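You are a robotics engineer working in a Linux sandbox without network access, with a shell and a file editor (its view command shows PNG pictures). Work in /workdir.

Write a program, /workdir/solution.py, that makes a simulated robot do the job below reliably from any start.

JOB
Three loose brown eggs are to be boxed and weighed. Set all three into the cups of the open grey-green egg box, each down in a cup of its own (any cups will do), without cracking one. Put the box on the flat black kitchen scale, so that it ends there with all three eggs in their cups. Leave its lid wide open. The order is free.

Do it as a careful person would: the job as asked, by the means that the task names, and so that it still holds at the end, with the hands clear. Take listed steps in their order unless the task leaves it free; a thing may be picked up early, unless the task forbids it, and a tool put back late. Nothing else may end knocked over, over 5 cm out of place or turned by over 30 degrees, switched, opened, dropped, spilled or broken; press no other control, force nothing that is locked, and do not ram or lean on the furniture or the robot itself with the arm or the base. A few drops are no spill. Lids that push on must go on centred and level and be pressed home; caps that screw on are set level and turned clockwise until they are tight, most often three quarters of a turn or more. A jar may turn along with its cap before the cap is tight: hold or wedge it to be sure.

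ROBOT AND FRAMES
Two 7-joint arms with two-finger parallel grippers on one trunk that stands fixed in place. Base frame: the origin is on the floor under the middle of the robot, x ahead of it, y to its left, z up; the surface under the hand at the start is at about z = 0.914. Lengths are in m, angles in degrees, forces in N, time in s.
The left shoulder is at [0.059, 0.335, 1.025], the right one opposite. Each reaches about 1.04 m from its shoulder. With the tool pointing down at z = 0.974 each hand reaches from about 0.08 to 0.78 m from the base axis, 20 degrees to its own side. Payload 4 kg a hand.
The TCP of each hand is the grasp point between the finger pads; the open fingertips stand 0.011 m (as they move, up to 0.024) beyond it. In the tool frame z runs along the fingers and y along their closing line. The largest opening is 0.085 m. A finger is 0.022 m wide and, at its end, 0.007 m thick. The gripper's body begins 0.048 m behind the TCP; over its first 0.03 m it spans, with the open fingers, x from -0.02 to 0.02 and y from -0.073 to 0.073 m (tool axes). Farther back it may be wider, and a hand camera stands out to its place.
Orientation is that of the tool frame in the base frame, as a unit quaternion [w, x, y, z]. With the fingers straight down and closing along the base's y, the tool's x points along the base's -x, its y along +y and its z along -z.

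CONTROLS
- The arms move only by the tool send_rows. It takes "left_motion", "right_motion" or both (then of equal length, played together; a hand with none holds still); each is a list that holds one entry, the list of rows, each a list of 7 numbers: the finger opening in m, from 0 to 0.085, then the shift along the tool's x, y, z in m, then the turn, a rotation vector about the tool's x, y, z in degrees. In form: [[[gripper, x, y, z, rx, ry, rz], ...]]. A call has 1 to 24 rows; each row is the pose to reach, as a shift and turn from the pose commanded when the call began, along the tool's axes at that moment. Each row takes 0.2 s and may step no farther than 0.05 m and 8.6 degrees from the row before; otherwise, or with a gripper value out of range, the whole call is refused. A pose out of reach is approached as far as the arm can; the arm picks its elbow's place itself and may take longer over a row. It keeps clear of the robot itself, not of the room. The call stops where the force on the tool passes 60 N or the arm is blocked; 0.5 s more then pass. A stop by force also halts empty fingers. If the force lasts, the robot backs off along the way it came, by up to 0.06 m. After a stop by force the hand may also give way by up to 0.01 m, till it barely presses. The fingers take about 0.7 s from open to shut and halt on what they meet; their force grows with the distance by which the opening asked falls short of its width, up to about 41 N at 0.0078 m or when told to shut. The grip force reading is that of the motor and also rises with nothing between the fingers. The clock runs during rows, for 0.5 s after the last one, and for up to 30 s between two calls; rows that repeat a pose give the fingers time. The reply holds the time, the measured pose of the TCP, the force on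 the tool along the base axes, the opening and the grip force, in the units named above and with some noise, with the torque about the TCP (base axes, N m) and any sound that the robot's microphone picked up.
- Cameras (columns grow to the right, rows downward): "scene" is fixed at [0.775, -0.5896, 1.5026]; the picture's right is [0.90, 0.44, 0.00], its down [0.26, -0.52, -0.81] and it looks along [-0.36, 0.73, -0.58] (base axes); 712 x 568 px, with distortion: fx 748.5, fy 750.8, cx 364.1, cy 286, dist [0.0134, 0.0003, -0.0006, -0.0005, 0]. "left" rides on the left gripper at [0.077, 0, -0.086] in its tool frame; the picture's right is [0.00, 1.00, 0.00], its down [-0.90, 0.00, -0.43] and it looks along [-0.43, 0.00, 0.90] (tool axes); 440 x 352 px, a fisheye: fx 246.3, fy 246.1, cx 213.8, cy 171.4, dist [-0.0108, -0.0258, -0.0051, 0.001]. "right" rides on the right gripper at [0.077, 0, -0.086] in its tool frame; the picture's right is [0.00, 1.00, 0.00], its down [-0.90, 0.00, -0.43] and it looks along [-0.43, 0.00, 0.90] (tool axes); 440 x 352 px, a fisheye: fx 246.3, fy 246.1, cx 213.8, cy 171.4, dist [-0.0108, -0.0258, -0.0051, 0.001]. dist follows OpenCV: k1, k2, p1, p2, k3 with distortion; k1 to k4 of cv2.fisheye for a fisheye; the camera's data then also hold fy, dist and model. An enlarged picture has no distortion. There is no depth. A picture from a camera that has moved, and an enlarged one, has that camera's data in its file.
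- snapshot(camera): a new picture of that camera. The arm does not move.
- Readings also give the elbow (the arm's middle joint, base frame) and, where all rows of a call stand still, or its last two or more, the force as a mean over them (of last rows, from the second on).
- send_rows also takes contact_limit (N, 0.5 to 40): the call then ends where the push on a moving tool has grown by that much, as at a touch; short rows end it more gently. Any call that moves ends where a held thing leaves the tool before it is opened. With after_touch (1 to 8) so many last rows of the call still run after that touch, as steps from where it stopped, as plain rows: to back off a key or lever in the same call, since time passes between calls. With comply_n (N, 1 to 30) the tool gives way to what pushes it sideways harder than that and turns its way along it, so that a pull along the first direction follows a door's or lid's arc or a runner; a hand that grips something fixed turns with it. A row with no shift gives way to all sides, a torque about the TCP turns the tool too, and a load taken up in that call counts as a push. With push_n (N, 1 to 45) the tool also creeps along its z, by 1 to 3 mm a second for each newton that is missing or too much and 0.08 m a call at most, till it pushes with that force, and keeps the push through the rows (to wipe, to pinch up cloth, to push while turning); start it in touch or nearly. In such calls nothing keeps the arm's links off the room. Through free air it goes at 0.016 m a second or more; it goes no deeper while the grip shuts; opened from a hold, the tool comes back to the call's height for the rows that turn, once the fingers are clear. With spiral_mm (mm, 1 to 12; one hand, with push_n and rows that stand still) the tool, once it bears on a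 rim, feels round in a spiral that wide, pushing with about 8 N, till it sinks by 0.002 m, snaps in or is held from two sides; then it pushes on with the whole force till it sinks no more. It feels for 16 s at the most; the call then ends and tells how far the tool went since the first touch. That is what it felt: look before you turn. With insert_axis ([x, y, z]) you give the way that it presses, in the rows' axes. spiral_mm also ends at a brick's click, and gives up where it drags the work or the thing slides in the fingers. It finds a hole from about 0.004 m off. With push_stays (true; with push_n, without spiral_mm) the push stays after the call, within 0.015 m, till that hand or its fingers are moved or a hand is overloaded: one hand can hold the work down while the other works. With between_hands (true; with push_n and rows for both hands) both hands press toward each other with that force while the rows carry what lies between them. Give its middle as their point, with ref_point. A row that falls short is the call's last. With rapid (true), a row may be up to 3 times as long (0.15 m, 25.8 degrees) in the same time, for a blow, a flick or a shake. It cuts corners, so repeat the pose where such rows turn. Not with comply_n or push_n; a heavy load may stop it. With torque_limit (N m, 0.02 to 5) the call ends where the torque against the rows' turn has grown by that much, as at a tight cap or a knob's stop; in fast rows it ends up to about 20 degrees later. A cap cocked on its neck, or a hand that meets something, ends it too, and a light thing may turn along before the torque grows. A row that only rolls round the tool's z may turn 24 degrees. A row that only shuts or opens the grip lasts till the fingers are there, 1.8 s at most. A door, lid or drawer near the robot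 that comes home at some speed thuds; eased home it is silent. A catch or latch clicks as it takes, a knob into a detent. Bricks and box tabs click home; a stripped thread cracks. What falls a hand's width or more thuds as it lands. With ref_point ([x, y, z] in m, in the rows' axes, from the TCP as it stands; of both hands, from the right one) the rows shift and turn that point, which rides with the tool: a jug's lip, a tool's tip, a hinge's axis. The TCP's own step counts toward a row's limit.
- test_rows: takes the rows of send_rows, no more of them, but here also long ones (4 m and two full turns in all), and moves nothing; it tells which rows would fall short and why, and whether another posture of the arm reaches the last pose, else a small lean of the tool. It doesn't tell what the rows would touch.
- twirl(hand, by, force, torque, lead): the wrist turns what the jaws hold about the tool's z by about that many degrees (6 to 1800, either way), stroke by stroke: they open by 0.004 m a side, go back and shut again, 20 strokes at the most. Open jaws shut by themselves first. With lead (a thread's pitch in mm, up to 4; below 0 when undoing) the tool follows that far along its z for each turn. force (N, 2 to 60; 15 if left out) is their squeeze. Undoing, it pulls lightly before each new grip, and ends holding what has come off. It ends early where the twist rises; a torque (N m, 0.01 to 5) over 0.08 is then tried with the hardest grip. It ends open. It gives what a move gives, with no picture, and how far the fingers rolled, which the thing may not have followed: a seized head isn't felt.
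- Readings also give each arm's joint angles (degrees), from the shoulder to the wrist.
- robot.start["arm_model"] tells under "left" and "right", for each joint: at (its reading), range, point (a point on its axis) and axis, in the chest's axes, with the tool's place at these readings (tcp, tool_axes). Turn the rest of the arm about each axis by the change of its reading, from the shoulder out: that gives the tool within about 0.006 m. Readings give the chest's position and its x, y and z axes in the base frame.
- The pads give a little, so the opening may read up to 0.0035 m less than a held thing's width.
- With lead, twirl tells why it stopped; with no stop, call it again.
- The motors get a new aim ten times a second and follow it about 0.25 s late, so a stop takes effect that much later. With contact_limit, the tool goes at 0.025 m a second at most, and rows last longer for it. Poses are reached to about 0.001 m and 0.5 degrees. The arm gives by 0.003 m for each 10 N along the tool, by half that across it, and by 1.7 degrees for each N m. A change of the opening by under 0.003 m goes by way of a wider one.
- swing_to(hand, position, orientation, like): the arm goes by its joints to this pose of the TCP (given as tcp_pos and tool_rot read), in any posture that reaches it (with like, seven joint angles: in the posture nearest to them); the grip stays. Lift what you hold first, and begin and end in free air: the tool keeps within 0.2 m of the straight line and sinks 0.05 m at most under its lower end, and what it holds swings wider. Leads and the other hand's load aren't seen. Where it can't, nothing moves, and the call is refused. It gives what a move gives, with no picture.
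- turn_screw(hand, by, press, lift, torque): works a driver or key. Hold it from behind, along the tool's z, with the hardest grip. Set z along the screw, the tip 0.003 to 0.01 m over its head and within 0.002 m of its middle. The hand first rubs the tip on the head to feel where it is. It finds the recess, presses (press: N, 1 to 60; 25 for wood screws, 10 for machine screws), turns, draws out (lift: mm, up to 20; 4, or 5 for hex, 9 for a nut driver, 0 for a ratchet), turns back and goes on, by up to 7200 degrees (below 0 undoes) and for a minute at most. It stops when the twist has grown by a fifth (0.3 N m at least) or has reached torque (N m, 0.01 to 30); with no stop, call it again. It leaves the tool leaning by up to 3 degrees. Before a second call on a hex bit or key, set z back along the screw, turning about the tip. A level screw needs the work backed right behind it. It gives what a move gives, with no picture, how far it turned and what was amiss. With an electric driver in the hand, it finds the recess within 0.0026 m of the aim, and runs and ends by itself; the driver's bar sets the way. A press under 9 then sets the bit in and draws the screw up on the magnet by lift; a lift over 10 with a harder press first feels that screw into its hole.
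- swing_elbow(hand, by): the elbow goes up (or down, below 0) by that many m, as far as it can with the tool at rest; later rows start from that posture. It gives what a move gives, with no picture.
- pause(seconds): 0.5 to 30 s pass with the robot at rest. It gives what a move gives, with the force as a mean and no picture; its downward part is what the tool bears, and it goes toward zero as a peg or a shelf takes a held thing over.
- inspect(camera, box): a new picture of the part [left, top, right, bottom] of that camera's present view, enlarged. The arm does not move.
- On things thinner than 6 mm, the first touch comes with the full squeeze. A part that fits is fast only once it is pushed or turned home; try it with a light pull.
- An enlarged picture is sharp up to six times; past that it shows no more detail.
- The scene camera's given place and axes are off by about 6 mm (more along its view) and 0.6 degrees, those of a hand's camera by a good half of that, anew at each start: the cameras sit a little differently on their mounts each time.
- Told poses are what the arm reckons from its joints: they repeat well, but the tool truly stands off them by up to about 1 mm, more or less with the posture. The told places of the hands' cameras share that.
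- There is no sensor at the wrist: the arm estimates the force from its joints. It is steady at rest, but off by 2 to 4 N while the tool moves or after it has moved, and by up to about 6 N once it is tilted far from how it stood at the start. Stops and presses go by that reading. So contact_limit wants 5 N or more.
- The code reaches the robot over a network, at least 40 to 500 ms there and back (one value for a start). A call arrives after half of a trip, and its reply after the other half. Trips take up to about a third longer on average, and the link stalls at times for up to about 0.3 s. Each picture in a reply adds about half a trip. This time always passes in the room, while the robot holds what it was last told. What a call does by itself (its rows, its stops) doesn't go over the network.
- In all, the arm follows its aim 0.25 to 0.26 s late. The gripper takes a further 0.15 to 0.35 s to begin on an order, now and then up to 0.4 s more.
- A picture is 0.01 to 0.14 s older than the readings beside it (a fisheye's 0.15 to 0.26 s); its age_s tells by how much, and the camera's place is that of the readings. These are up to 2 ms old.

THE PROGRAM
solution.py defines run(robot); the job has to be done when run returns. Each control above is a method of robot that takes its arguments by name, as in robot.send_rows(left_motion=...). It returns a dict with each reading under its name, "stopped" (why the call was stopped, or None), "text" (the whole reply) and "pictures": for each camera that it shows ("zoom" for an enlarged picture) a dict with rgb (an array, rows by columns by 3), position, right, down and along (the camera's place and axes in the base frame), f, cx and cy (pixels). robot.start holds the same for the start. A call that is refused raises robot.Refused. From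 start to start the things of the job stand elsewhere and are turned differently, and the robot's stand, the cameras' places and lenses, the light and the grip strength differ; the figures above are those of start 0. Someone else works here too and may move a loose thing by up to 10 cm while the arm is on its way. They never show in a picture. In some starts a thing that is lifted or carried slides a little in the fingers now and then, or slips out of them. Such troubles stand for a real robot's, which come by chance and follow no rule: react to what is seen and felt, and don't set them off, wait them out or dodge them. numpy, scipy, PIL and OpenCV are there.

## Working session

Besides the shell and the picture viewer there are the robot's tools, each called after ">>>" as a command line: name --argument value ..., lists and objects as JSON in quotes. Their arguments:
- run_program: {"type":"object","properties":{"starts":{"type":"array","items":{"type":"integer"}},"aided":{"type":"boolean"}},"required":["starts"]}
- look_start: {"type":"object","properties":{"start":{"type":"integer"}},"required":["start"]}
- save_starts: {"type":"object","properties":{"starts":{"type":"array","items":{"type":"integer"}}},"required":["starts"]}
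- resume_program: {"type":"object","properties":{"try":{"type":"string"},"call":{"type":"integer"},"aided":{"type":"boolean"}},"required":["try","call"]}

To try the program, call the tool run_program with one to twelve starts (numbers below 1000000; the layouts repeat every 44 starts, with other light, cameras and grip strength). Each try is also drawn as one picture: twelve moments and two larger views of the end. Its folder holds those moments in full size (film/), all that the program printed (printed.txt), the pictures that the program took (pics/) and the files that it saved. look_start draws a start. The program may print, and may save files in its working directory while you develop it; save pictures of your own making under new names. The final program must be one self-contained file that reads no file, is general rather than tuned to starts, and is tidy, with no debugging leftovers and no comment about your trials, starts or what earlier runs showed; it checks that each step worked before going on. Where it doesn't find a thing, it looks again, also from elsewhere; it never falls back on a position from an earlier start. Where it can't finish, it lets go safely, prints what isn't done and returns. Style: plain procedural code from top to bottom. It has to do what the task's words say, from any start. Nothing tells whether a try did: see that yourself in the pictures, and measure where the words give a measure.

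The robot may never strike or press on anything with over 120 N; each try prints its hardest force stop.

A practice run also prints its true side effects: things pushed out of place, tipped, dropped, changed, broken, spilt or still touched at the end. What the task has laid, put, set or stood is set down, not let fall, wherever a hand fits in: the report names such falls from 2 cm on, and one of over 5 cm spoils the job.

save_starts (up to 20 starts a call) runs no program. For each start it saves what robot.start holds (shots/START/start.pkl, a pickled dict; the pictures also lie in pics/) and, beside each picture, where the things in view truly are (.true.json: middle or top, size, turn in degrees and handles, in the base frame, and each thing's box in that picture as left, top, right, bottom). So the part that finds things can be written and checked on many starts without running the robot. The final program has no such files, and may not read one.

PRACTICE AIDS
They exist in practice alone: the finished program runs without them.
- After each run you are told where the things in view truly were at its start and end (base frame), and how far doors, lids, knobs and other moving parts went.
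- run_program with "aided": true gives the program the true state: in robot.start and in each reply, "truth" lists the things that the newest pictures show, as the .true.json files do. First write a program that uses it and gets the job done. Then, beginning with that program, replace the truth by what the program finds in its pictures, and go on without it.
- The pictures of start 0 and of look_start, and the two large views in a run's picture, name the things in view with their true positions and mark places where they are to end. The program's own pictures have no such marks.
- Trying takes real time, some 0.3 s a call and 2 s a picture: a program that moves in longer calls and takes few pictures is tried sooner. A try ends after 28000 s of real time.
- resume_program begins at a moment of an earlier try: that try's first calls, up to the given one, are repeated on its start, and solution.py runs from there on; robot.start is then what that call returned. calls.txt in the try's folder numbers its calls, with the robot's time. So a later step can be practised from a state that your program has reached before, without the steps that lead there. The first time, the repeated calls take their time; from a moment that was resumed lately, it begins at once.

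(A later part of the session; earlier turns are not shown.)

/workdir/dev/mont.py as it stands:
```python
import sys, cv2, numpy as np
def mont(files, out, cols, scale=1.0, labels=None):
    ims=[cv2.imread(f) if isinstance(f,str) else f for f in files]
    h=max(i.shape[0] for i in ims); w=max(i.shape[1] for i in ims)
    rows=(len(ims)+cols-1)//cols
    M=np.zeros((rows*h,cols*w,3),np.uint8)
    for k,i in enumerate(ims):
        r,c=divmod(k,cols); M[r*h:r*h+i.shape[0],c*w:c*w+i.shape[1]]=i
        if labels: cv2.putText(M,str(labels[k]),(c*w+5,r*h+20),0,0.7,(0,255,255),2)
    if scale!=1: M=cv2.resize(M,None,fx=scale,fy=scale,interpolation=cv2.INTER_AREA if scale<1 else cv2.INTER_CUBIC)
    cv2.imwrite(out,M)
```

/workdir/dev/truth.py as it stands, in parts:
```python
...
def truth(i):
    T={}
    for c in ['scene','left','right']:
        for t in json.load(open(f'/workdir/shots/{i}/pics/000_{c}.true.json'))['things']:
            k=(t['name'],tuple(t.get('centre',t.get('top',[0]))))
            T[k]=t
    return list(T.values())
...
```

```bash
cd /workdir/dev; cat src/e_arm.py src/f_plan.py
```

```text
# ---------------------------------------------------------------- the arms

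def arm_model(start, hand):
    model = start['arm_model'][hand]
    chest, axes = np.array(start['chest position']), np.array(start['chest axes'])
    return dict(at=np.array(model['at']), range=np.array(model['range']),
                point=np.array(model['point']) @ axes + chest, axis=unit(np.array(model['axis']) @ axes),
                tcp=np.array(model['tcp']) @ axes + chest, axes=(np.array(model['tool_axes']) @ axes).T)


def forward(arm, joints):
    """The TCP, the tool's axes and the Jacobian for each row of joint angles."""
    turns = turn((joints - arm['at'])[..., None] * arm['axis'])
    axes, shift = np.broadcast_to(np.eye(3), (len(joints), 3, 3)), 0
    points, shafts = [], []
    for j in range(7):
        points.append(axes @ arm['point'][j] + shift)
        shafts.append(axes @ arm['axis'][j])
        axes = axes @ turns[:, j]
        shift = points[-1] - axes @ arm['point'][j]
    tcp, shafts = axes @ arm['tcp'] + shift, np.stack(shafts, 1)
    jacobian = np.concatenate([np.cross(shafts, tcp[:, None] - np.stack(points, 1)), 0.3 * shafts], -1)
    return tcp, axes @ arm['axes'], jacobian.swapaxes(1, 2)


def follow(arm, joints, start, goal):
    """Foresee moves from start to goal: the joints at the end, and how near any came to its stop."""
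    steps = 1 + int(max(norm((goal - start)[:, :3]).max() / 0.06, norm((goal - start)[:, 3:]).max() / 14))
    slack = np.full(len(joints), 90.0)
    for pose in np.linspace(start, goal, steps + 1)[1:]:
        wanted = tool_axes(pose)
        for _ in range(2):
            tcp, axes, jacobian = forward(arm, joints)
            error = np.hstack([pose[:, :3] - tcp, 0.15 * np.cross(axes, wanted, axis=1).sum(2)])
            pull = np.linalg.solve(jacobian @ jacobian.swapaxes(1, 2) + 1e-4 * np.eye(6), error[..., None])
            joints = joints + np.degrees((jacobian * pull).sum(1))
        room = np.minimum(joints - arm['range'][:, 0], arm['range'][:, 1] - joints).min(1)
        slack = np.minimum(slack, np.where(norm(error) < 0.03, room, -1))
    tcp = forward(arm, joints)[0]
    return joints, np.where(norm(goal[:, :3] - tcp) < 0.002, slack, -1)


def stretch_cost(arm, pose):
    """Grows as the wrist nears the end of the arm's reach."""
    wrist = pose[..., :3] - norm(arm['tcp'] - arm['point'][5]) * tool_axes(pose)[..., 2]
    shoulder, elbow = arm['point'][1], arm['point'][3]
    spare = norm(elbow - shoulder) + norm(arm['point'][5] - elbow) - norm(wrist - shoulder)
    return np.where(spare > 0.008, (np.maximum(0.045 - spare, 0) / 0.03) ** 2, np.inf)


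# ---------------------------------------------------------------- room to move

def finger_tip(gap):
    return np.interp(gap, (0, 0.042, 0.06, WIDE), (0.024, 0.0225, 0.019, 0.011))


def finger_points(gap):
    """Points on both fingers in the tool's frame, for each opening."""
    finger = np.vstack([grid(np.linspace(-0.011, 0.011, 4), (0, 0.007), (0, -0.007, -0.016, -0.026, -0.037)),
                        grid((-0.007, 0.007), (0.013,), (-0.006, -0.015, -0.025, -0.035)),
                        grid((-0.014, 0, 0.014), (0.004, 0.018, 0.031), (-0.048,))])
    gap = np.asarray(gap, float)[..., None, None]
    finger = finger + gap / 2 * Y + finger_tip(gap) * Z
    return np.concatenate([finger, finger * (1, -1, 1)], -2)


def hand_balls(gap):
    """The hand as balls (x, y, z, radius) in the tool's frame, for each opening."""
    body = np.vstack([grid((0,), (-0.053, -0.025, 0, 0.025, 0.053), (-0.066,), (0.026,)),
                      grid((0,), (0,), (-0.1, -0.14, -0.18, -0.23, -0.29), (0.05,)),
                      grid((-0.038,), (0,), (-0.094, -0.11), (0.025,)),
                      grid((0.06, 0.083), (0,), (-0.098,), (0.026,)),
                      grid((0.06,), (-0.033, 0, 0.033), (-0.152,), (0.026,))])
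    fingers = finger_points(gap)
    fingers = np.concatenate([fingers, 0 * fingers[..., :1]], -1)
    return np.concatenate([fingers, np.broadcast_to(body, fingers.shape[:-2] + body.shape)], -2)


def egg_balls(egg):
    return np.array([(*(egg['at'] + along * egg['axis']), EGG_RADIUS) for along in (-0.004, 0.01)])


def box_balls(box):
    row = np.linspace(-0.061, 0.061, 5)
    points = np.vstack([grid(row, (-0.036, 0, 0.036), (0.017,)),
                        lid_points(grid(row, (0.02, 0.055, 0.09), (-0.017,)))])
    return np.column_stack([placed(box, points), np.full(len(points), 0.019)])


def from_block(points, centre, half):
    excess = np.abs(points - centre) - half
    return norm(np.maximum(excess, 0)) + np.minimum(excess.max(-1), 0)


def from_rod(points, a, b, radius):
    part = np.clip((points - a) @ (b - a) / ((b - a) @ (b - a)), 0, 1)
    return norm(points - a - part[..., None] * (b - a)) - radius


def from_box(points, box):
    local = (points - box['at']) @ box['axes']
    local[..., 0] = np.abs(local[..., 0])
    posts = from_rod(local, np.array([0.025, 0, 0.02]), np.array([0.025, 0, 0.0445]), 0.0065)
    lid = from_block((local - HINGE) @ about(X, LID_RISE), (0, 0.053, -0.017), TRAY)
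    # Fingers work in and just over the tray; there it counts as that much lower.
    sunk = box.get('sunk', 0.0)
    return np.minimum(np.minimum(posts, lid), from_block(local, (TRAY[2] - sunk) * Z, TRAY))


def map_value(chart, points):
    cells = np.clip(np.rint((points[..., :2] - MAP_CORNER) / MAP_CELL).astype(int), 0, np.array(MAP_SHAPE) - 1)
    return chart[cells[..., 0], cells[..., 1]]


def from_things(points, world):
    """The distance of each point from the scale, the box, the eggs and the idle hand."""
    distances = [from_rod(points, *egg_balls(egg)[:, :3], EGG_RADIUS) for egg in world['eggs']]
    distances += [from_rod(points, *rod) for rod in world['rods']]
    if world['scale']:
        distances.append(from_block((points - world['scale']['at']) @ world['scale']['axes'], SCALE[2] * Z, SCALE))
    if world['box']:
        distances.append(from_box(points, world['box']))
    return np.min([np.ones(points.shape[:-1]), *distances], axis=0)


def clearances(pose, balls, world):
    """How far the balls stay from the counter, from known things and from whatever else lies about."""
    points = pose[..., None, :3] + balls[..., :3] @ tool_axes(pose).swapaxes(-1, -2)
    height = points[..., 2] - COUNTER
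    clutter = np.hypot(map_value(world['free'], points), np.maximum(height - 0.03, 0))
    return [(distance - balls[..., 3]).min(-1) for distance in (height, from_things(points, world), clutter)]


def crowding_cost(pose, above, gap, world):
    """Grows as the hand passes nearer to things on its way down from above to pose."""
    balls = hand_balls(gap)
    counter, things, clutter = np.min([clearances(pose + part * (above - pose), balls, world)
                                       for part in (0, 0.25, 0.6)], axis=0)
    cost = sum(weight * np.maximum(1 - room / wanted, 0) ** 2
               for room, wanted, weight in ((counter, 0.005, 3), (things, 0.009, 4), (clutter, 0.008, 1)))
    return np.where((counter > 0.0015) & (things > 0.001), cost, np.inf)


# ---------------------------------------------------------------- planning
# A set of options is a dict of arrays with one row to an option. Each has a pose, the pose
# above it from which it is approached, the opening of the fingers and a cost.

def subset(options, index):
    return {key: value[index] for key, value in options.items()}


def joined(sets):
    return {key: np.concatenate([options[key] for options in sets]) for key in sets[0]}


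def sorted_by_cost(options):
    order = np.argsort(options['cost'], kind='stable')
    return subset(options, order[np.isfinite(options['cost'][order])])


def within_reach(arm, options):
    stretch = np.maximum(stretch_cost(arm, options['pose']), stretch_cost(arm, options['above']))
    return sorted_by_cost(dict(options, cost=options['cost'] + stretch))


def unhindered(options, world):
    crowding = crowding_cost(options['pose'], options['above'], options['gap'], world)
    return sorted_by_cost(dict(options, cost=options['cost'] + crowding))


def routed(arm, options):
    """The options that the arm can get to from their start and joints, spinning either way round."""
    count = len(options['cost'])
    spin = (options['pose'][:, 5] - options['start'][:, 5]) % 360
    options = dict(joined([options, options]), spin=np.concatenate([spin, spin - 360]))
    options = subset(options, np.abs(options['spin']) < 300)
    if not count:
        return options
    for key in ('pose', 'above'):
        options[key][:, 5] = options['start'][:, 5] + options['spin']
    joints, slack = follow(arm, options['joints'], options['start'], options['above'])
    slack = np.minimum(slack, follow(arm, joints, options['above'], options['pose'])[1])
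    effort = np.abs(joints - options['joints']).sum(1) / 500 + (np.maximum(25 - slack, 0) / 15) ** 2
    return sorted_by_cost(dict(options, joints=joints, cost=np.where(slack > 7, options['cost'] + effort, np.inf)))


def best_options(arm, options, world, wanted):
    """The cheapest options that the arm can carry out; the dear checks are made batch by batch."""
    options = within_reach(arm, options)
    found = routed(arm, subset(options, slice(0)))
    for first in range(0, min(len(options['cost']), 3000), 300):
        if len(found['cost']) >= wanted and found['cost'][wanted - 1] < options['cost'][first] + 0.5:
            break
        batch = routed(arm, unhindered(subset(options, slice(first, first + 300)), world))
        found = sorted_by_cost(joined([found, batch]))
    return subset(found, slice(wanted))


def setting_out(options, start, joints, cost=0.0):
    count = len(options['cost'])
    return dict(options, start=np.tile(start, (count, 1)), joints=np.tile(joints, (count, 1)),
                cost=options['cost'] + cost)


def egg_grips(egg, to_cup):
    """Ways to take an egg: best across its widest ring and, for a cup, leaning toward its point."""
    ways = np.vstack([(0, 0), grid((10, 20, 28, 36, 44), np.arange(0, 360, 15))])
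    pointing = about(Z, heading(egg['axis']) + ways[:, 1]) @ about(Y, -ways[:, 0]) @ -Z
    closing = unit(np.cross(pointing, egg['axis']) + 1e-6 * np.cross(pointing, X))
    axes = np.stack([np.cross(closing, pointing), closing, pointing], -1)
    axes = (axes[:, None] @ about(Z, np.arange(0, 360, 15))).reshape(-1, 3, 3)
    axes = axes[np.abs(axes[:, 2, 1]) < 0.4]
    skew = 90 - angle_between(np.abs(axes[..., 1] @ egg['axis'])[:, None], 1.0)
    width = egg_extent(egg['axis'], axes[..., 1]) + egg_extent(egg['axis'], -axes[..., 1])
    middle = egg['at'] + (egg_skin(egg['axis'], axes[..., 1]) + egg_skin(egg['axis'], -axes[..., 1])) / 2
    cost = (np.minimum((skew / 12) ** 2, 4 + np.abs(skew - 90) / 20) + (axes[:, 2, 1] / 0.25) ** 2
            + (angle_between(axes[..., 2], -Z) / 55) ** 2)
    if to_cup:
        off_point = angle_between(axes[..., 2], egg['axis'])
        off_end = np.minimum(off_point, 192 - off_point)
        cost += (np.maximum(off_end - 40, 0) / 25) ** 2
    sets = []
    for depth, play, extra in ((0.0095, 0.018, 0), (0.0095, 0.009, 1), (0.006, 0.014, 2)):
        pose = pose_of(middle - (finger_tip(width) - depth)[:, None] * axes[..., 2], axes)
        sets.append(dict(pose=pose, above=shifted(pose, 0.06 * Z), gap=width + play, width=width, cost=cost + extra))
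    return joined(sets)


def box_grips(box, taken):
    """Ways to take the box by the wall between two empty cups, near its centre of weight."""
    sets = []
    for a, b, extra in ((1, 4, 0.0), (3, 4, 0.4), (4, 5, 0.4), (0, 1, 3.0), (1, 2, 3.0)):
        if a in taken or b in taken:
            continue
        wall, closing = (CUPS[a] + CUPS[b]) / 2, unit(CUPS[b] - CUPS[a])
        lean, spin = grid(np.arange(-32, 33, 8), (0, 180)).T
        axes = box['axes'] @ about(closing, lean) @ np.column_stack([np.cross(Z, closing), closing, -Z]) @ about(Z, spin)
        middle = placed(box, wall - 0.008 * Z)
        pose = pose_of(middle - (finger_tip(0.028) - 0.010) * axes[..., 2], axes)
        sets.append(dict(pose=pose, above=shifted(pose, -0.07 * axes[..., 2]), gap=np.full(len(pose), 0.028),
                         cost=extra + (lean / 24) ** 2))
    return joined(sets) if sets else None


def in_hand(thing, pose):
    """A thing's place in the tool's frame."""
    axes = tool_axes(pose)
    return {key: axes.T @ (thing[key] - pose[:3] if key == 'at' else thing[key])
            for key in ('at', 'axis', 'axes') if key in thing}


def out_of_hand(held, pose):
    axes = tool_axes(pose)
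    return {key: axes @ held[key] + (pose[:3] if key == 'at' else 0) for key in ('at', 'axis', 'axes') if key in held}


def cup_places(held, box, cups):
    """Ways to lower a held egg into one of the cups of a level box until the fingers reach the rim."""
    sets = []
    for end, steepest in ((1, 36), (-1, 24)):
        low = end * held['axis']
        if low[2] < -0.1:
            continue
        tilt = np.degrees(np.arctan2(low[0], low[2]))
        askew, spin = grid(np.arange(-steepest, steepest + 1, 12), np.arange(0, 360, 15)).T
        usable = np.abs(tilt + askew) < 48
        axes = (about(Z, heading(box['axes'][:, 0]) + spin) @ DOWN @ about(Y, -tilt - askew))[usable]
        askew = angle_between(axes @ low, -Z)
        drop = -(finger_points(2 * EGG_RADIUS) @ axes[:, 2].T).min(0)
        aim = axes @ (held['at'] + 0.008 * low)
        shift = np.column_stack([-aim[:, :2], drop + 0.0015])
        fall = RIM + shift[:, 2] + axes[:, 2] @ held['at'] - CUP_FLOOR - (EGG_POINTED if end > 0 else EGG_BLUNT)
        cost = (askew / steepest * 1.5) ** 2 + (np.maximum(fall - 0.012, 0) / 0.009) ** 2 - 0.4 * axes[:, 2, 0]
        for cup, extra in cups.items():
            pose = pose_of(placed(box, CUPS[cup]) + shift, axes)
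            sets.append(dict(pose=pose, above=shifted(pose, 0.06 * Z), gap=np.full(len(pose), 2 * EGG_RADIUS + 0.008),
                             cup=np.full(len(pose), cup), cost=cost + extra))
    return joined(sets)


def cup_costs(taken):
    """The cups to choose from: a front one first, which levels the box, and then best none beside an egg."""
    crowding = 1.5 if len(taken) < EGG_COUNT - 1 else 0.5
    return {cup: crowding * sum(norm(CUPS[cup] - CUPS[other]) < 0.06 for other in taken)
            for cup in range(len(CUPS)) if cup not in taken and min({cup} | taken) < 3}


def box_places(held, stances):
    """Ways to set a held box down in one of the stances (foot, yaw, cost), level or a little tipped."""
    sets = []
    for tip in (0, 10):
        boxes = standing_box(stances[:, :3], stances[:, 3], tip)
        axes = boxes['axes'] @ held['axes'].T
        pose = pose_of(boxes['at'] - axes @ held['at'], axes)
        sets.append(dict(pose=pose, above=shifted(pose, 0.04 * Z), gap=np.full(len(pose), 0.028),
                         cost=stances[:, 4] + (10 - tip) / 50))
    return joined(sets)


def box_stances(feet, costs, shoulder, world):
    """Where there is room for the box and its lid; best with the lid turned away from the arm."""
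    index, yaw = grid(np.arange(len(feet)), np.arange(0, 360, 15)).T
    feet, costs = feet[index.astype(int)], costs[index.astype(int)]
    boxes = standing_box(feet, yaw, BOX_TIP)
    balls = box_balls(dict(at=0, axes=np.eye(3)))
    points = boxes['at'][:, None] + balls[:, :3] @ boxes['axes'].swapaxes(1, 2)
    on_scale = feet[:, 2] > COUNTER + SCALE[2]
    room = (from_things(points, dict(world, scale=None) if on_scale.all() else world) - balls[:, 3]).min(1)
    clutter = (map_value(world['free'], points) - balls[:, 3]).min(1)
    away = wrapped(yaw + 90 - heading(feet - shoulder))
    costs = costs + (away / 80) ** 2 + 3 * np.maximum(1 - room / 0.04, 0) ** 2 + 0.7 * (clutter < 0.01)
    return np.column_stack([feet, yaw, costs])[(room > 0.008) & (on_scale | (clutter > 0.005))]


def spare_spots(shoulder, step):
    """Spots on the counter that both arms reach, with a cost that favours the arm at this shoulder."""
    spots = grid(np.arange(0.42, 0.67, step), np.arange(-0.2, 0.21, step) + shoulder[1] / 10, (COUNTER,))
    return spots, (np.maximum(norm((spots - shoulder)[:, :2]) - 0.55, 0) / 0.07) ** 2


def counter_places(egg, pose, gap, shoulder, world):
    """Ways to set a held egg down in the open, best with its point away from the given shoulder."""
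    spots, costs = spare_spots(shoulder, 0.03)
    spots[:, 2] += egg_extent(egg['axis'], -Z)
    room = np.minimum(from_things(spots, world), map_value(world['free'], spots) + 0.01)
    costs = np.where(room > 0.045, costs + (np.maximum(0.11 - room, 0) / 0.035) ** 2, np.inf)
    index, spin = grid(np.argsort(costs)[:8], np.arange(0, 360, 20)).T
    spots, costs = spots[index.astype(int)], costs[index.astype(int)]
    away = wrapped(heading(egg['axis']) + spin - heading(spots - shoulder)) * norm(egg['axis'][:2])
    places = pose_of(spots + about(Z, spin) @ (pose[:3] - egg['at']), about(Z, spin) @ tool_axes(pose))
    return dict(pose=places, above=shifted(places, 0.03 * Z), gap=np.full(len(places), gap),
                cost=costs + (away / 50) ** 2)


def surroundings(job, hand, **changes):
    """The world that one hand has to keep clear of; the other hand is part of it."""
    other = hand_pose(job, HANDS[hand == 'left'])
    back = -tool_axes(other)[:, 2]
    return dict(job['world'], rods=[(other[:3] + 0.06 * back, other[:3] + 0.3 * back, 0.1)], **changes)


def level_box(box):
    foot, yaw, _ = box_stance(box)
    return dict(standing_box(foot, yaw, 0), sunk=0.004)


def egg_places(job, hand, egg, grip, to_cup, world):
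    if to_cup:
        return cup_places(in_hand(egg, grip['pose']), world['box'], cup_costs(taken_cups(world)))
    return counter_places(egg, grip['pose'], grip['width'] + 0.014, job['shoulder'], world)


def stances_for(job, to_scale, world):
    if to_scale:
        return box_stances(placed(world['scale'], PAN)[None], np.zeros(1), job['shoulder'], world)
    stances = box_stances(*spare_spots(job['shoulder'], 0.04), job['shoulder'], world)
    return stances[np.argsort(stances[:, 4])[:60]]


def best_move(job, hand, grips, grip_world, places_for, place_world):
    """The cheapest grip that leads on to a place, with that place and the cost of both; or None."""
    arm = job['arms'][hand]
    grips = best_options(arm, setting_out(grips, hand_pose(job, hand), hand_joints(job, hand)), grip_world, 24)
    places = []
    for index in range(len(grips['cost'])):
        grip = subset(grips, index)
        options = setting_out(places_for(grip), grip['above'], grip['joints'], grip['cost'])
        places.append(dict(options, grip=np.full(len(options['cost']), index)))
    best = best_options(arm, joined(places), place_world, 1) if places else None
    if not places or not len(best['cost']):
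        return None
    return dict(hand=hand, grip=subset(grips, best['grip'][0]), place=subset(best, 0), cost=best['cost'][0])


def plan_egg(job, hand, egg, to_cup, **changes):
    world = surroundings(job, hand, eggs=[other for other in job['world']['eggs'] if other is not egg], **changes)
    there = dict(world, box=level_box(world['box'])) if to_cup else world
    plan = best_move(job, hand, egg_grips(egg, to_cup), world,
                     lambda grip: egg_places(job, hand, egg, grip, to_cup, there), there)
    return plan and dict(plan, egg=egg, final=to_cup)


def plan_box(job, hand, to_scale):
    box, taken = job['world']['box'], taken_cups(job['world'])
    there = surroundings(job, hand, box=None, eggs=loose_eggs(job['world']))
    grips, stances = box_grips(box, taken), stances_for(job, to_scale, there)
    plan = grips and best_move(job, hand, grips, surroundings(job, hand, box=dict(box, sunk=0.034)),
                               lambda grip: box_places(in_hand(box, grip['pose']), stances), there)
    return plan and dict(plan, final=to_scale)


def cheapest(plans):
    """The cheapest of some plans; one that only brings its thing nearer counts as dearer."""
    return min(filter(None, plans), key=lambda plan: plan['cost'] + (0 if plan['final'] else 6), default=None)


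def shut_in(job, egg, box):
    """Whether the box, once it stands there, would leave no good grip on this egg."""
    world = surroundings(job, job['server'], eggs=[], box=box)
    grips = subset(within_reach(job['arms'][job['server']], egg_grips(egg, False)), slice(600))
    with_box, without = (unhindered(grips, dict(world, box=it))['cost'].min(initial=20) for it in (box, None))
    return with_box > without + 1.5


def next_plan(job):
    """The next move toward the goal, or None if there is no way."""
    world, server = job['world'], job['server']
    eggs = sorted(loose_eggs(world), key=lambda egg: norm(egg['at'] - job['shoulder']) + abs(egg['axis'][2]))
    if not on_pan(world):
        plan = plan_box(job, server, True)
        if not plan or plan['cost'] > 7:
            plan = cheapest([plan] + [plan_box(job, hand, False) for hand in HANDS])
        if not plan:
            return cheapest(plan_egg(job, hand, egg, False) for egg in eggs for hand in HANDS
                            if min(from_box(egg['at'], world['box']), norm(egg['at'] - world['scale']['at']) - 0.1) < 0.08)
        if plan['final']:
            box = out_of_hand(in_hand(world['box'], plan['grip']['pose']), plan['place']['pose'])
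            for egg in eggs:
                if from_box(egg['at'], box) < 0.09 and shut_in(job, egg, box):
                    return plan_egg(job, server, egg, False) or plan
        return plan
    plans = []
    for egg in eggs:
        plans.append(plan_egg(job, server, egg, True))
        if plans[-1] and plans[-1]['cost'] < 7.5:
            return plans[-1]
    return cheapest(plans + [plan_egg(job, hand, egg, False) for egg in eggs for hand in HANDS])
```

```bash
cd /workdir/dev; cat src/g_move.py src/h_act.py; cat build.py truth.py exp1.py; ls
```

```text
# ---------------------------------------------------------------- moving

def hand_pose(job, hand):
    w, x, y, z = job['now'][hand + '_tool_rot']
    return pose_of(np.array(job['now'][hand + '_tcp_pos']), Rotation.from_quat([x, y, z, w]).as_matrix(),
                   job['spin'][hand])


def hand_joints(job, hand):
    return np.array(job['now'][hand + '_joint angles'])


def squeezing(job, hand):
    return job['now'][hand + '_grasp_force'] > 2.5 and job['now'][hand + '_finger_gap'] > 0.008


def spaced(start, goal, pace):
    """Poses from start to goal, a row apart."""
    axes = tool_axes(np.linspace(start, goal, 9))
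    rows = max(norm((goal - start)[:3]) / pace, 8 * turn_between(axes[:-1], axes[1:]).max() / 7.5)
    return list(np.linspace(start, goal, int(rows) + 2)[1:])


def drive(job, hand, poses, gap, **limits):
    """Send the tool through the poses; False if it was stopped or fell short."""
    for first in range(0, len(poses), 22):
        start, part = hand_pose(job, hand), np.array(poses[first:first + 22])
        axes = tool_axes(start)
        rows = np.column_stack([np.full(len(part), gap), (part[:, :3] - start[:3]) @ axes,
                                Rotation.from_matrix(axes.T @ tool_axes(part)).as_rotvec(degrees=True)])
        job['now'] = job['robot'].send_rows(**{hand + '_motion': [rows.tolist()]}, **limits)
        job['spin'][hand], job['gap'][hand] = (start[5] + part[-1, 5]) / 2, gap
        end = hand_pose(job, hand)
        job['spin'][hand] = end[5]
        if job['now']['stopped'] or norm((end - part[-1])[:3]) > 0.006 or norm((end - part[-1])[3:]) > 3:
            return False
    return True


def go(job, hand, goal, gap, pace=0.03, **limits):
    return drive(job, hand, spaced(hand_pose(job, hand), goal, pace), gap, **limits)


def set_fingers(job, hand, gap):
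    return drive(job, hand, [hand_pose(job, hand)], gap)


def travel(job, hand, goal, gap, world, load=None):
    """Go to a pose over whatever lies on the way, and come to rest there."""
    start = hand_pose(job, hand)
    pace, balls = (0.04, hand_balls(gap)) if load is None else (0.028, np.vstack([hand_balls(gap), load]))
    line = np.array([start] + spaced(start, goal, pace))
    lifts = np.arange(0, 0.2, 0.01)
    room = np.min(clearances(shifted(line[:, None], lifts[:, None] * Z), balls, world), axis=0)
    needed = lifts[np.minimum(room, 0.018).argmax(1)]
    rows_apart = np.abs(np.subtract.outer(np.arange(len(line)), np.arange(len(line))))
    line[:, 2] += (needed - 0.012 * np.maximum(rows_apart - 1, 0)).max(1)
    return drive(job, hand, spaced(start, line[0], pace) + list(line[1:]) + spaced(line[-1], goal, pace) + [goal], gap)


def go_to_lookout(job, hand, lookout):
    """Raise the open hand to a pose for looking, with its last joint unwound."""
    start, arm = hand_pose(job, hand), job['arms'][hand]
    if norm(start[:3] - lookout[:3]) < 0.005 and job['gap'][hand] == WIDE:
        return
    goals = np.array([lookout, lookout], float)
    goals[:, 5] = start[5] + (lookout[5] - start[5]) % 360 - np.array([0, 360])
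    joints, slack = follow(arm, np.tile(hand_joints(job, hand), (2, 1)), np.tile(start, (2, 1)), goals)
    best = np.argmin(np.abs(joints[:, 6]) + 400 * (slack < 3))
    if slack[best] >= 3 and travel(job, hand, goals[best], WIDE, surroundings(job, hand)):
        return
    start = hand_pose(job, hand)
    go(job, hand, shifted(start, max(COUNTER + 0.25 - start[2], 0) * Z), job['gap'][hand])
    x, y, z, w = Rotation.from_matrix(tool_axes(goals[0])).as_quat().tolist()
    job['now'] = job['robot'].swing_to(hand=hand, position=list(lookout[:3]), orientation=[w, x, y, z])
    set_fingers(job, hand, WIDE)


# ---------------------------------------------------------------- the steps of the job

def near(pose, other):
    return norm((pose - other)[:3]) < 0.03 and norm((pose - other)[3:]) < 25


def lower(job, hand, poses, gap, short):
    """Go down through the poses, feeling for a touch; True if that ends at most so far short."""
    for _ in range(2):
        start = hand_pose(job, hand)
        keys = [start] + [pose for pose in poses[:-1] if pose[2] < start[2]] + poses[-1:]
        rows = [pose for a, b in zip(keys, keys[1:]) for pose in spaced(a, b, 0.004)]
        drive(job, hand, rows, gap, contact_limit=6)
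        if norm((hand_pose(job, hand) - poses[-1])[:3]) < short:
            return True
        if job['now'][hand + '_wrist_force'][2] > 5:
            break
    return False


def rise(job, hand, height, gap):
    goal = shifted(hand_pose(job, hand), height * Z)
    return drive(job, hand, spaced(hand_pose(job, hand), goal, 0.015) + [goal], gap)


def grip_egg(job, hand, width):
    """Close in small steps until the pads press lightly, far short of what cracks a shell."""
    for gap in np.arange(width - 0.001, 2 * EGG_RADIUS - 0.009, -0.0031):
        set_fingers(job, hand, gap)
        if job['now'][hand + '_grasp_force'] > 4.5:
            return True
    return False


def look_at_egg(job, hand, egg):
    """The egg as the hand sees it from close by, or None if it is no longer about there."""
    view = take_picture(job, hand)
    guesses = [egg] + resting_eggs(egg['at'] - (egg_extent(egg['axis'], -Z) - EGG_RADIUS) * Z)
    seen = refit_egg(guesses, [view])
    return seen if seen['match'] > 0.5 and seen['seen'] > 0.5 and norm(seen['at'] - egg['at']) < 0.015 else None


def take_egg(job, plan):
    """Look at the egg from just above it, grip it and lift it. Gives its place in the hand, or None."""
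    hand, world, egg = plan['hand'], job['world'], plan['egg']
    for _ in range(3):
        seen = travel(job, hand, plan['grip']['above'], WIDE, surroundings(job, hand)) and look_at_egg(job, hand, egg)
        if not seen:
            return None
        egg.update(seen)
        plan = plan_egg(job, hand, egg, plan['final'])
        if not plan or near(plan['grip']['above'], hand_pose(job, hand)):
            break
    else:
        return None
    if not plan:
        return None
    grip = plan['grip']
    approach = spaced(hand_pose(job, hand), grip['above'], 0.012) + spaced(grip['above'], shifted(grip['pose'], 0.035 * Z), 0.012)
    if not (drive(job, hand, approach, grip['gap']) and lower(job, hand, [grip['pose']], grip['gap'], 0.003)
            and grip_egg(job, hand, grip['width'])):
        return None
    held = in_hand(egg, hand_pose(job, hand))
    held['at'][1] = 0
    world['eggs'] = [other for other in world['eggs'] if other is not egg]
    job['holding'][hand] = dict(held, width=grip['width'])
    return plan if rise(job, hand, 0.025, job['gap'][hand]) and squeezing(job, hand) else None


def look_at_held_egg(job, hand, view):
    """Note where the egg now sits between the fingers; False if it is gone."""
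    pose, held = hand_pose(job, hand), job['holding'][hand]
    seen = refit_egg([out_of_hand(held, pose)], [view], (0.004, 0.004, 0.004, 12, 12, 12))
    if seen['match'] > 0.45:
        held.update(in_hand(seen, pose))
    return squeezing(job, hand)


def best_place(job, hand, options, world):
    best = best_options(job['arms'][hand], setting_out(options, hand_pose(job, hand), hand_joints(job, hand)), world, 1)
    return subset(best, 0) if len(best['cost']) else None


def egg_place(job, hand, to_cup):
    """The best place for the egg as it is held now, or None."""
    world, pose = surroundings(job, hand), hand_pose(job, hand)
    if to_cup:
        world['box'] = level_box(world['box'])
    held = job['holding'][hand]
    options = egg_places(job, hand, out_of_hand(held, pose), dict(pose=pose, width=held['width']), to_cup, world)
    return best_place(job, hand, options, world)


def carry_egg(job, hand, place, to_cup):
    """Carry the egg over its place and look again. Gives the place as it turns out, or None."""
    world = job['world']
    for _ in range(3):
        if not (place and travel(job, hand, place['above'], job['gap'][hand], surroundings(job, hand),
                                 egg_balls(job['holding'][hand]))):
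            return None
        view = take_picture(job, hand)
        if not look_at_held_egg(job, hand, view):
            return None
        if to_cup:
            box = refit_box(world['box'], [view], (0.004, 0.004, 0.002, 3, 3, 3))
            if box['match'] < 0.3:
                return None
            world['box'] = box
        place = egg_place(job, hand, to_cup)
        if place and near(place['above'], hand_pose(job, hand)):
            return place
    return None


def set_egg_down(job, hand, place, to_cup):
    """Lower the egg and let go. The first one in the box rocks it level on the way down."""
    gap, held = job['gap'][hand], job['holding'][hand]
    entry = place['pose']
    if to_cup:
        box = job['world']['box']
        entry = shifted(entry, placed(box, CUPS[place['cup']]) - placed(level_box(box), CUPS[place['cup']]))
    over = shifted(entry, (0.025 if to_cup else 0.012) * Z)
    top = shifted(entry, max(place['above'][2] - entry[2], 0.04 * to_cup) * Z)
    if not (drive(job, hand, spaced(hand_pose(job, hand), top, 0.012) + spaced(top, over, 0.012), gap)
            and lower(job, hand, [shifted(entry, 0.003 * Z), place['pose']], gap, 0.005)):
        return False
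    set_fingers(job, hand, place['gap'] + held['width'] - 2 * EGG_RADIUS if to_cup else place['gap'])
    job['world']['eggs'].append(out_of_hand(job['holding'].pop(hand), hand_pose(job, hand)))
    if to_cup:
        job['world']['box'] = standing_box(*box_stance(job['world']['box'])[:2], 0)
    return rise(job, hand, 0.06, job['gap'][hand])


def move_egg(job, plan):
    plan = take_egg(job, plan)
    place = plan and carry_egg(job, plan['hand'], plan['place'], plan['final'])
    return bool(place) and set_egg_down(job, plan['hand'], place, plan['final'])


def take_box(job, plan):
    """Look at the box from just above it, pinch the wall between two cups and lift it."""
    hand, world = plan['hand'], job['world']
    for _ in range(3):
        if not travel(job, hand, plan['grip']['above'], WIDE, surroundings(job, hand)):
            return None
        view = take_picture(job, hand)
        box = refit_box(world['box'], [view], (0.005, 0.005, 0.002, 3, 3, 3))
        if box['match'] < 0.4 or box_score([view], subset(dict(at=box['at'], axes=box['axes']), None))[0] < 0.7:
            return None
        world['box'] = box
        plan = plan_box(job, hand, plan['final'])
        if not plan or near(plan['grip']['above'], hand_pose(job, hand)):
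            break
    else:
        return None
    if not plan:
        return None
    grip = plan['grip']
    over = grip['pose'] + 0.5 * (grip['above'] - grip['pose'])
    if not (go(job, hand, grip['above'], grip['gap'], 0.012) and go(job, hand, over, grip['gap'], 0.012)
            and lower(job, hand, [grip['pose']], grip['gap'], 0.004) and set_fingers(job, hand, 0) and squeezing(job, hand)):
        return None
    job['holding'][hand] = in_hand(box, hand_pose(job, hand))
    return plan if rise(job, hand, 0.04, 0) and squeezing(job, hand) else None


def box_place(job, hand, to_scale):
    """The best place for the box as it is held now, or None."""
    world = surroundings(job, hand, box=None, eggs=loose_eggs(job['world']))
    return best_place(job, hand, box_places(job['holding'][hand], stances_for(job, to_scale, world)), world)


def carry_box(job, hand, place, to_scale):
    """Carry the box over its place and look again. Gives the place as it turns out, or None."""
    world = job['world']
    for _ in range(3):
        clear_of = surroundings(job, hand, box=None, eggs=loose_eggs(world))
        if not (place and travel(job, hand, place['above'], 0, clear_of, box_balls(job['holding'][hand]))
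                and squeezing(job, hand)):
            return None
        views, pose = [take_picture(job, hand)], hand_pose(job, hand)
        box = refit_box(out_of_hand(job['holding'][hand], pose), views)
        if box['match'] > 0.35:
            job['holding'][hand] = in_hand(box, pose)
        place = box_place(job, hand, to_scale)
        if place and near(place['above'], pose):
            return place
    return None


def set_box_down(job, hand, place):
    over = shifted(place['pose'], 0.012 * Z)
    if not (drive(job, hand, spaced(hand_pose(job, hand), place['above'], 0.012) + spaced(place['above'], over, 0.012), 0)
            and lower(job, hand, [place['pose']], 0, 0.008)):
        return False
    set_fingers(job, hand, place['gap'])
    pose = hand_pose(job, hand)
    job['world']['box'] = standing_box(*box_stance(out_of_hand(job['holding'].pop(hand), pose))[:2], BOX_TIP)
    way_out = unit(Z - tool_axes(pose)[:, 2])
    return go(job, hand, shifted(pose, 0.07 * way_out), place['gap'], 0.012)


def move_box(job, plan):
    plan = take_box(job, plan)
    place = plan and carry_box(job, plan['hand'], plan['place'], plan['final'])
    return bool(place) and set_box_down(job, plan['hand'], place)


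def free_hand(job, hand):
    """After a step that went wrong: put down what the hand still holds, and back away."""
    if hand in job['holding'] and squeezing(job, hand):
        rise(job, hand, 0.03, job['gap'][hand])
        if 'axis' in job['holding'][hand]:
            place = carry_egg(job, hand, egg_place(job, hand, False), False)
            done = place and set_egg_down(job, hand, place, False)
        else:
            place = carry_box(job, hand, box_place(job, hand, False), False)
            done = place and set_box_down(job, hand, place)
        if done:
            return
        if squeezing(job, hand):
            lower(job, hand, [shifted(hand_pose(job, hand), -0.15 * Z)], job['gap'][hand], 0)
    job['holding'].pop(hand, None)
    gap = min(job['now'][hand + '_finger_gap'] + 0.01, WIDE)
    set_fingers(job, hand, gap)
    rise(job, hand, 0.06, gap)


def left_to_do(world):
    """What of the job is not done, in words."""
    missing = [f'the {name} was not found' for name in ('scale', 'box') if not world[name]]
    if missing:
        return missing
    if not on_pan(world):
        missing.append('the box is not on the scale')
    if len(taken_cups(world)) < EGG_COUNT:
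        missing.append(f'only {len(taken_cups(world))} of {EGG_COUNT} eggs are seen in their cups')
    return missing


def run(robot):
    arms = {hand: arm_model(robot.start, hand) for hand in HANDS}
    job = dict(robot=robot, now=robot.start, arms=arms, tint={}, holding={},
               spin=dict.fromkeys(HANDS, 0.0), gap=dict.fromkeys(HANDS, WIDE),
               world=dict(scale=None, box=None, eggs=[], free=np.zeros(MAP_SHAPE)))
    job['mount'] = {hand: mount_error(robot.start['pictures'][hand], hand_pose(job, hand)) for hand in HANDS}
    world = job['world']
    for _ in range(16):
        survey(job)
        if not left_to_do(world) or not (world['scale'] and world['box']):
            break
        job['server'] = min(HANDS, key=lambda hand: norm(arms[hand]['point'][1] - world['scale']['at']))
        job['shoulder'] = arms[job['server']]['point'][1]
        plan = next_plan(job)
        if not plan:
            break
        if not (move_egg(job, plan) if 'egg' in plan else move_box(job, plan)):
            free_hand(job, plan['hand'])
    else:
        survey(job)
    missing = left_to_do(world)
    print('Not done: ' + '; '.join(missing) + '.' if missing else 'The box is on the scale with all three eggs in their cups.')
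import glob,sys
def source(extra=()):
    return ''.join(open(f).read() for f in sorted(glob.glob('/workdir/dev/src/?_*.py'))+list(extra))
if __name__=='__main__':
    open('/workdir/solution.py','w').write(source(['/workdir/dev/'+a for a in sys.argv[1:]]))
import json,pickle,numpy as np
def truth(i):
    T={}
    for c in ['scene','left','right']:
        for t in json.load(open(f'/workdir/shots/{i}/pics/000_{c}.true.json'))['things']:
            k=(t['name'],tuple(t.get('centre',t.get('top',[0]))))
            T[k]=t
    return list(T.values())
def start(i): return pickle.load(open(f'/workdir/shots/{i}/start.pkl','rb'))


def T(job, name, near=None):
    L = [t for t in job['now']['truth'] if t['name'] == name]
    if near is not None: L.sort(key=lambda t: norm(np.array(t['centre']) - near))
    return L[0] if L else None


def tbox(job):
    t = T(job, 'egg box'); R = about(Z, t['yaw']) @ about(X, -t['tilt'])
    return dict(at=np.array(t['centre']) - 0.017 * R[:, 2], axes=R)


def rep(job, h, tag):
    t = T(job, 'egg box'); l = T(job, 'egg box lid'); p = hand_pose(job, h)
    c = tool_axes(p).T @ (np.array(t['centre']) - p[:3])
    print('   ', tag, t['centre'], t['yaw'], t['tilt'], 'lid', l and l['now'], l and l['centre'], 'in tool', c.round(4), 'gap', job['now'][h + '_finger_gap'], job['now'][h + '_grasp_force'], job['now'][h + '_wrist_force'], job['now']['stopped'], job['now']['clock'])


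def grasp(job, h, a, b, lean, depth, spin):
    box = tbox(job)
    wall, closing = (CUPS[a] + CUPS[b]) / 2, unit(CUPS[b] - CUPS[a])
    axes = box['axes'] @ about(closing, lean) @ np.column_stack([np.cross(Z, closing), closing, -Z]) @ about(Z, spin)
    pose = pose_of(placed(box, wall - (depth - 0.010) * Z) - (finger_tip(0.028) - 0.010) * axes[:, 2], axes, job['spin'][h])
    print('GRASP', a, b, lean, depth, pose.round(3))
    w = surroundings(job, h, box=box)
    print(travel(job, h, shifted(pose, -0.05 * axes[:, 2]), 0.028, w))
    go(job, h, pose, 0.028, 0.012); rep(job, h, 'in')
    set_fingers(job, h, 0.0); rep(job, h, 'shut')
    return pose


def lift_and_back(job, h, pose):
    up = shifted(pose, (-0.01, 0, 0.05))
    drive(job, h, spaced(pose, up, 0.015) + [up] * 3, 0.0); rep(job, h, 'up')
    job['robot'].snapshot(camera=h)
    a = up + (-0.03, 0, 0, 0, 0, 25)
    drive(job, h, spaced(up, a, 0.028) + spaced(a, up, 0.028) + [up] * 3, 0.0); rep(job, h, 'waved')
    go(job, h, pose, 0.0, 0.012); rep(job, h, 'down')
    set_fingers(job, h, 0.028)
    go(job, h, shifted(pose, -0.05 * tool_axes(pose)[:, 2]), 0.028); rep(job, h, 'off')


def run(robot):
    np.set_printoptions(suppress=True, linewidth=200)
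    s = robot.start
    job = dict(robot=robot, now=s, arms={h: arm_model(s, h) for h in HANDS}, spin=dict(left=0., right=0.), gap=dict(left=WIDE, right=WIDE))
    job['world'] = dict(eggs=[], box=None, scale=dict(at=np.array([0.755, 0.23, COUNTER]), axes=np.eye(3)), free=np.full(MAP_SHAPE, 0.3))
    for h in HANDS:
        go_to_lookout(job, h, LOOKOUTS[h]); print(hand_pose(job, h).round(3), hand_joints(job, h), job['now']['clock'])
    for c in ('left', 'right', 'scene'):
        robot.snapshot(camera=c)
    job['now'] = robot.pause(seconds=0.5)
    print([(t['name'], t.get('centre')) for t in job['now']['truth'] if t['name'] == 'egg'])
    h = 'right'
    pose = grasp(job, h, 4, 5, 42, 0.016, 0)
    up = shifted(pose, (-0.02, 0, 0.05))
    drive(job, h, spaced(pose, up, 0.015) + [up] * 3, 0.0); rep(job, h, 'up')
    robot.snapshot(camera=h); robot.snapshot(camera='scene')
    dest = shifted(pose, (-0.16, 0.09, 0))
    go(job, h, shifted(dest, 0.05 * Z), 0.0); rep(job, h, 'over')
    go(job, h, dest, 0.0, 0.012); rep(job, h, 'down')
    set_fingers(job, h, 0.028)
    go(job, h, shifted(dest, -0.05 * tool_axes(dest)[:, 2]), 0.028); rep(job, h, 'off')
    for a, b, lean, depth in ((4, 5, 32, 0.016), (4, 5, 24, 0.016), (1, 2, 24, 0.020)):
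        lift_and_back(job, h, grasp(job, h, a, b, lean, depth, 0))
    go_to_lookout(job, h, LOOKOUTS[h])
    for a, b, lean, depth in ((1, 4, -32, 0.016), (1, 4, -22, 0.016)):
        lift_and_back(job, 'left', grasp(job, 'left', a, b, lean, depth, 180))
a.png
b.png
build.py
cal.py
cam.py
col.py
emu.py
exp1.py
exp2.py
expo.py
feat.py
fing.py
fing2.py
geo.py
grid.py
help0.py
help1.py
help2.py
kin.py
lib.py
lib0.py
m0.png
m12.png
m24.png
m36.png
mont.py
plantest.py
src
truth.py
```

```bash
cd /workdir/dev; cat feat.py plantest.py; ls /workdir/runs/011*; python - <<'E'
import sys; sys.path.insert(0,'.')
from truth import *
for t in truth(0): print(t)
E
```

```text
import sys,json
from build import source
exec(source())
from truth import truth,start
from mont import mont
def hp(s,h):
    w,x,y,z=s[h+'_tool_rot']; return pose_of(np.array(s[h+'_tcp_pos']),Rotation.from_quat([x,y,z,w]).as_matrix())
def startview(i,h):
    s=start(i); pic=s['pictures'][h]; pose=hp(s,h); v=corrected(pic,pose,mount_error(pic,pose))
    b=blind_part(v,pose,WIDE)
    rr=np.indices(b.shape)[0]
    return with_features(v,counter_tint(pic['rgb'][(~b)&(rr>120)&(rr<300)]),b)
def featim(v):
    im=np.dstack([v['dark']*255+v['bare']*70,v['green']*255+v['bare']*70,v['egg']*255+v['bare']*70]); im[np.isnan(im)]=30
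    return np.uint8(np.clip(im,0,255))
if __name__=='__main__':
    ims=[]
    for a in sys.argv[1:]:
        v=startview(int(a[:-1]),'left' if a[-1]=='l' else 'right'); ims+=[v['rgb'][...,::-1],featim(v)]
    mont(ims,'a.png',4)
import sys,time,warnings
from build import source
exec(source())
from truth import truth,start
def true_world(T):
    w=dict(eggs=[],free=np.full(MAP_SHAPE,0.3))
    mask=np.zeros(MAP_SHAPE,bool); cells=MAP_CORNER+MAP_CELL*grid(np.arange(MAP_SHAPE[0]),np.arange(MAP_SHAPE[1])).reshape(*MAP_SHAPE,2)
    for t in T:
        if t['name']=='egg':
            a=about(Z,t['yaw'])@about(X,t['tilt'])@Z; w['eggs'].append(dict(at=np.array(t['centre'])-0.003*a,axis=a))
        elif t['name']=='egg box':
            R=about(Z,t['yaw'])@about(X,-t['tilt']); w['box']=dict(at=np.array(t['centre'])-0.017*R[:,2],axes=R)
        elif t['name']=='kitchen scale pan': R=about(Z,t['yaw']+90); w['scale']=dict(at=np.array(t['top'])-R@PAN,axes=R)
    if 'scale' in w:
        sx,sy=w['scale']['at'][:2]
        mask|=(cells[...,0]<sx-0.365)|(cells[...,0]>sx+0.22)|((np.abs(cells[...,0]-sx+0.256)<0.097)&(cells[...,1]>sy-0.057))
        w['free']=distance_transform_edt(~mask)*MAP_CELL
    return w
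def set_hand(job,h,pose,q):
    x,y,z,w=Rotation.from_matrix(tool_axes(pose)).as_quat()
    job['now'].update({h+'_tcp_pos':pose[:3],h+'_tool_rot':[w,x,y,z],h+'_joint angles':q}); job['spin'][h]=pose[5]
def home(job,h,pose,q):
    goals=np.array([LOOKOUTS[0][h]]*2,float); goals[:,5]=pose[5]+(goals[0,5]-pose[5])%360-np.array([0,360])
    j,sl=follow(job['arms'][h],np.tile(q,(2,1)),np.tile(pose,(2,1)),goals); b=np.argmin(np.abs(j[:,6])+400*(sl<3))
    set_hand(job,h,goals[b],j[b]); return sl[b]
def one(i):
    s=start(i); w=true_world(truth(i))
    if 'box' not in w or 'scale' not in w: print(i,'incomplete'); return
    job=dict(now=dict(s),arms={h:arm_model(s,h) for h in HANDS},spin={h:0. for h in HANDS},world=w,server='left')
    job['shoulder']=job['arms']['left']['point'][1]
    out=[f'{i} n{len(w["eggs"])}']
    for h in HANDS:
        sl=home(job,h,hand_pose(job,h),hand_joints(job,h))
        if sl<10: out.append(f'HOME{h} {sl:.0f}')
    if V: print(hand_joints(job,'left').round(),hand_joints(job,'right').round())
    for k in range(9):
        if on_pan(w) and not loose_eggs(w): break
        t=time.time(); p=next_plan(job); t=time.time()-t
        if not p: out.append('STUCK'); break
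        g,pl=p['grip'],p['place']
        tag=('E' if 'egg' in p else 'B')+('' if p['final'] else 'r')+p['hand'][0]
        out.append(f"{tag}{p['cost']:.1f}({norm(g['pose'][3:5]):.0f}/{norm(pl['pose'][3:5]):.0f},{t:.0f}s)")
        if 'egg' in p:
            e=p['egg']; new=out_of_hand(in_hand(e,g['pose']),pl['pose'])
            if V: print(tag,e['at'].round(3),e['axis'].round(2),'grip',g['pose'].round(3),round(g['cost'],1),'gap',g['gap'].round(3),'place',pl['pose'].round(3),pl.get('cup'),new['axis'].round(2),round(p['cost'],1))
            if p['final']:
                w['box']=standing_box(*box_stance(w['box'])[:2],0); up=np.sign(new['axis'][2])
                new=dict(at=placed(w['box'],CUPS[pl['cup']]*[1,1,0]+Z*(CUP_FLOOR+(EGG_BLUNT if up>0 else EGG_POINTED))),axis=Z*up)
            e.update(new)
        else:
            b=out_of_hand(in_hand(w['box'],g['pose']),pl['pose']); rel=in_hand(w['box'],g['pose'])
            if V: print(tag,w['box']['at'].round(3),'grip',g['pose'].round(3),round(g['cost'],1),'place',pl['pose'].round(3),box_stance(b))
            out[-1]+=f"l{angle_between(rel['axes'][:,2],-Z):.0f}y{box_stance(b)[1]+90:.0f}"
            w['box']=standing_box(*box_stance(b)[:2],16)
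        sl=home(job,p['hand'],pl['above'],pl['joints'])
        if sl<3: out.append('HOME!')
    print(' '.join(out),flush=True)
if __name__=='__main__':
    V=len(sys.argv)<5
    np.set_printoptions(suppress=True,linewidth=200)
    for i in map(int,sys.argv[1:]): one(i)
calls.txt
film
film.png
pics
printed.txt
solution.py
{'name': 'egg', 'centre': [0.518, -0.094, 0.934], 'size': [0.042, 0.042, 0.055], 'yaw': 111.0, 'tilt': 90, 'foot_top_z': [0.906, 0.962], 'box': [251, 169, 283, 206]}
{'name': 'egg box', 'centre': [0.696, -0.039, 0.943], 'size': [0.156, 0.106, 0.034], 'yaw': 74.0, 'tilt': 16, 'foot_top_z': [0.912, 0.974], 'box': [237, 243, 325, 312]}
{'name': 'egg', 'centre': [0.534, 0.113, 0.933], 'size': [0.042, 0.042, 0.055], 'yaw': 66.0, 'tilt': 98, 'foot_top_z': [0.901, 0.966], 'box': [368, 179, 395, 210]}
{'name': 'egg', 'centre': [0.386, -0.197, 0.933], 'size': [0.042, 0.042, 0.055], 'yaw': -9.0, 'tilt': 98, 'foot_top_z': [0.901, 0.966], 'box': [165, 68, 211, 106]}
{'name': 'kitchen scale pan', 'top': [0.673, 0.23, 0.932], 'size': [0.146, 0.14], 'yaw': -90.0}
{'name': 'kitchen scale tare button', 'centre': [0.569, 0.175, 0.933], 'handles': [[0.569, 0.175, 0.935]], 'moves': 'slides', 'axis': [0.0, 0.0, -1.0], 'now': -0.0, 'shut_open': [0.0, 0.002], 'box': [396, 204, 404, 213]}
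{'name': 'tea towel', 'centre': [0.399, 0.31, 0.917], 'corners': [[0.496, 0.175, 0.915], [0.497, 0.448, 0.915], [0.307, 0.446, 0.916], [0.304, 0.172, 0.915]], 'top_z': 0.93, 'own_corners': [[0.304, 0.172, 0.915], [0.31, 0.171, 0.917], [0.31, 0.181, 0.918], [0.307, 0.182, 0.919]], 'lies_open': 0.26, 'box': [390, 49, 475, 171]}
{'name': 'egg box lid', 'centre': [0.587, -0.007, 0.935], 'handles': [[0.539, 0.007, 0.968]], 'moves': 'turns', 'axis': [-0.28, -0.96, 0.0], 'pivot': [0.642, -0.023, 0.946], 'now': 150.0, 'shut_open': [0.0, 150.0], 'box': [264, 193, 371, 258]}
{'name': 'kitchen scale', 'centre': [0.655, 0.23, 0.923], 'size': [0.17, 0.22, 0.018], 'yaw': -90.0, 'tilt': 0, 'foot_top_z': [0.914, 0.932], 'box': [363, 192, 438, 276]}
{'name': 'skimmer', 'centre': [0.715, -0.385, 0.923], 'size': [0.344, 0.105, 0.019], 'yaw': 1.0, 'tilt': 0, 'foot_top_z': [0.914, 0.933], 'handles': [[0.601, -0.387, 0.922]], 'box': [72, 192, 142, 318]}
{'name': 'oven glove', 'centre': [0.699, 0.471, 0.928], 'size': [0.292, 0.18, 0.028], 'yaw': 5.0, 'tilt': 0, 'foot_top_z': [0.914, 0.942], 'box': [410, 188, 470, 282]}
```

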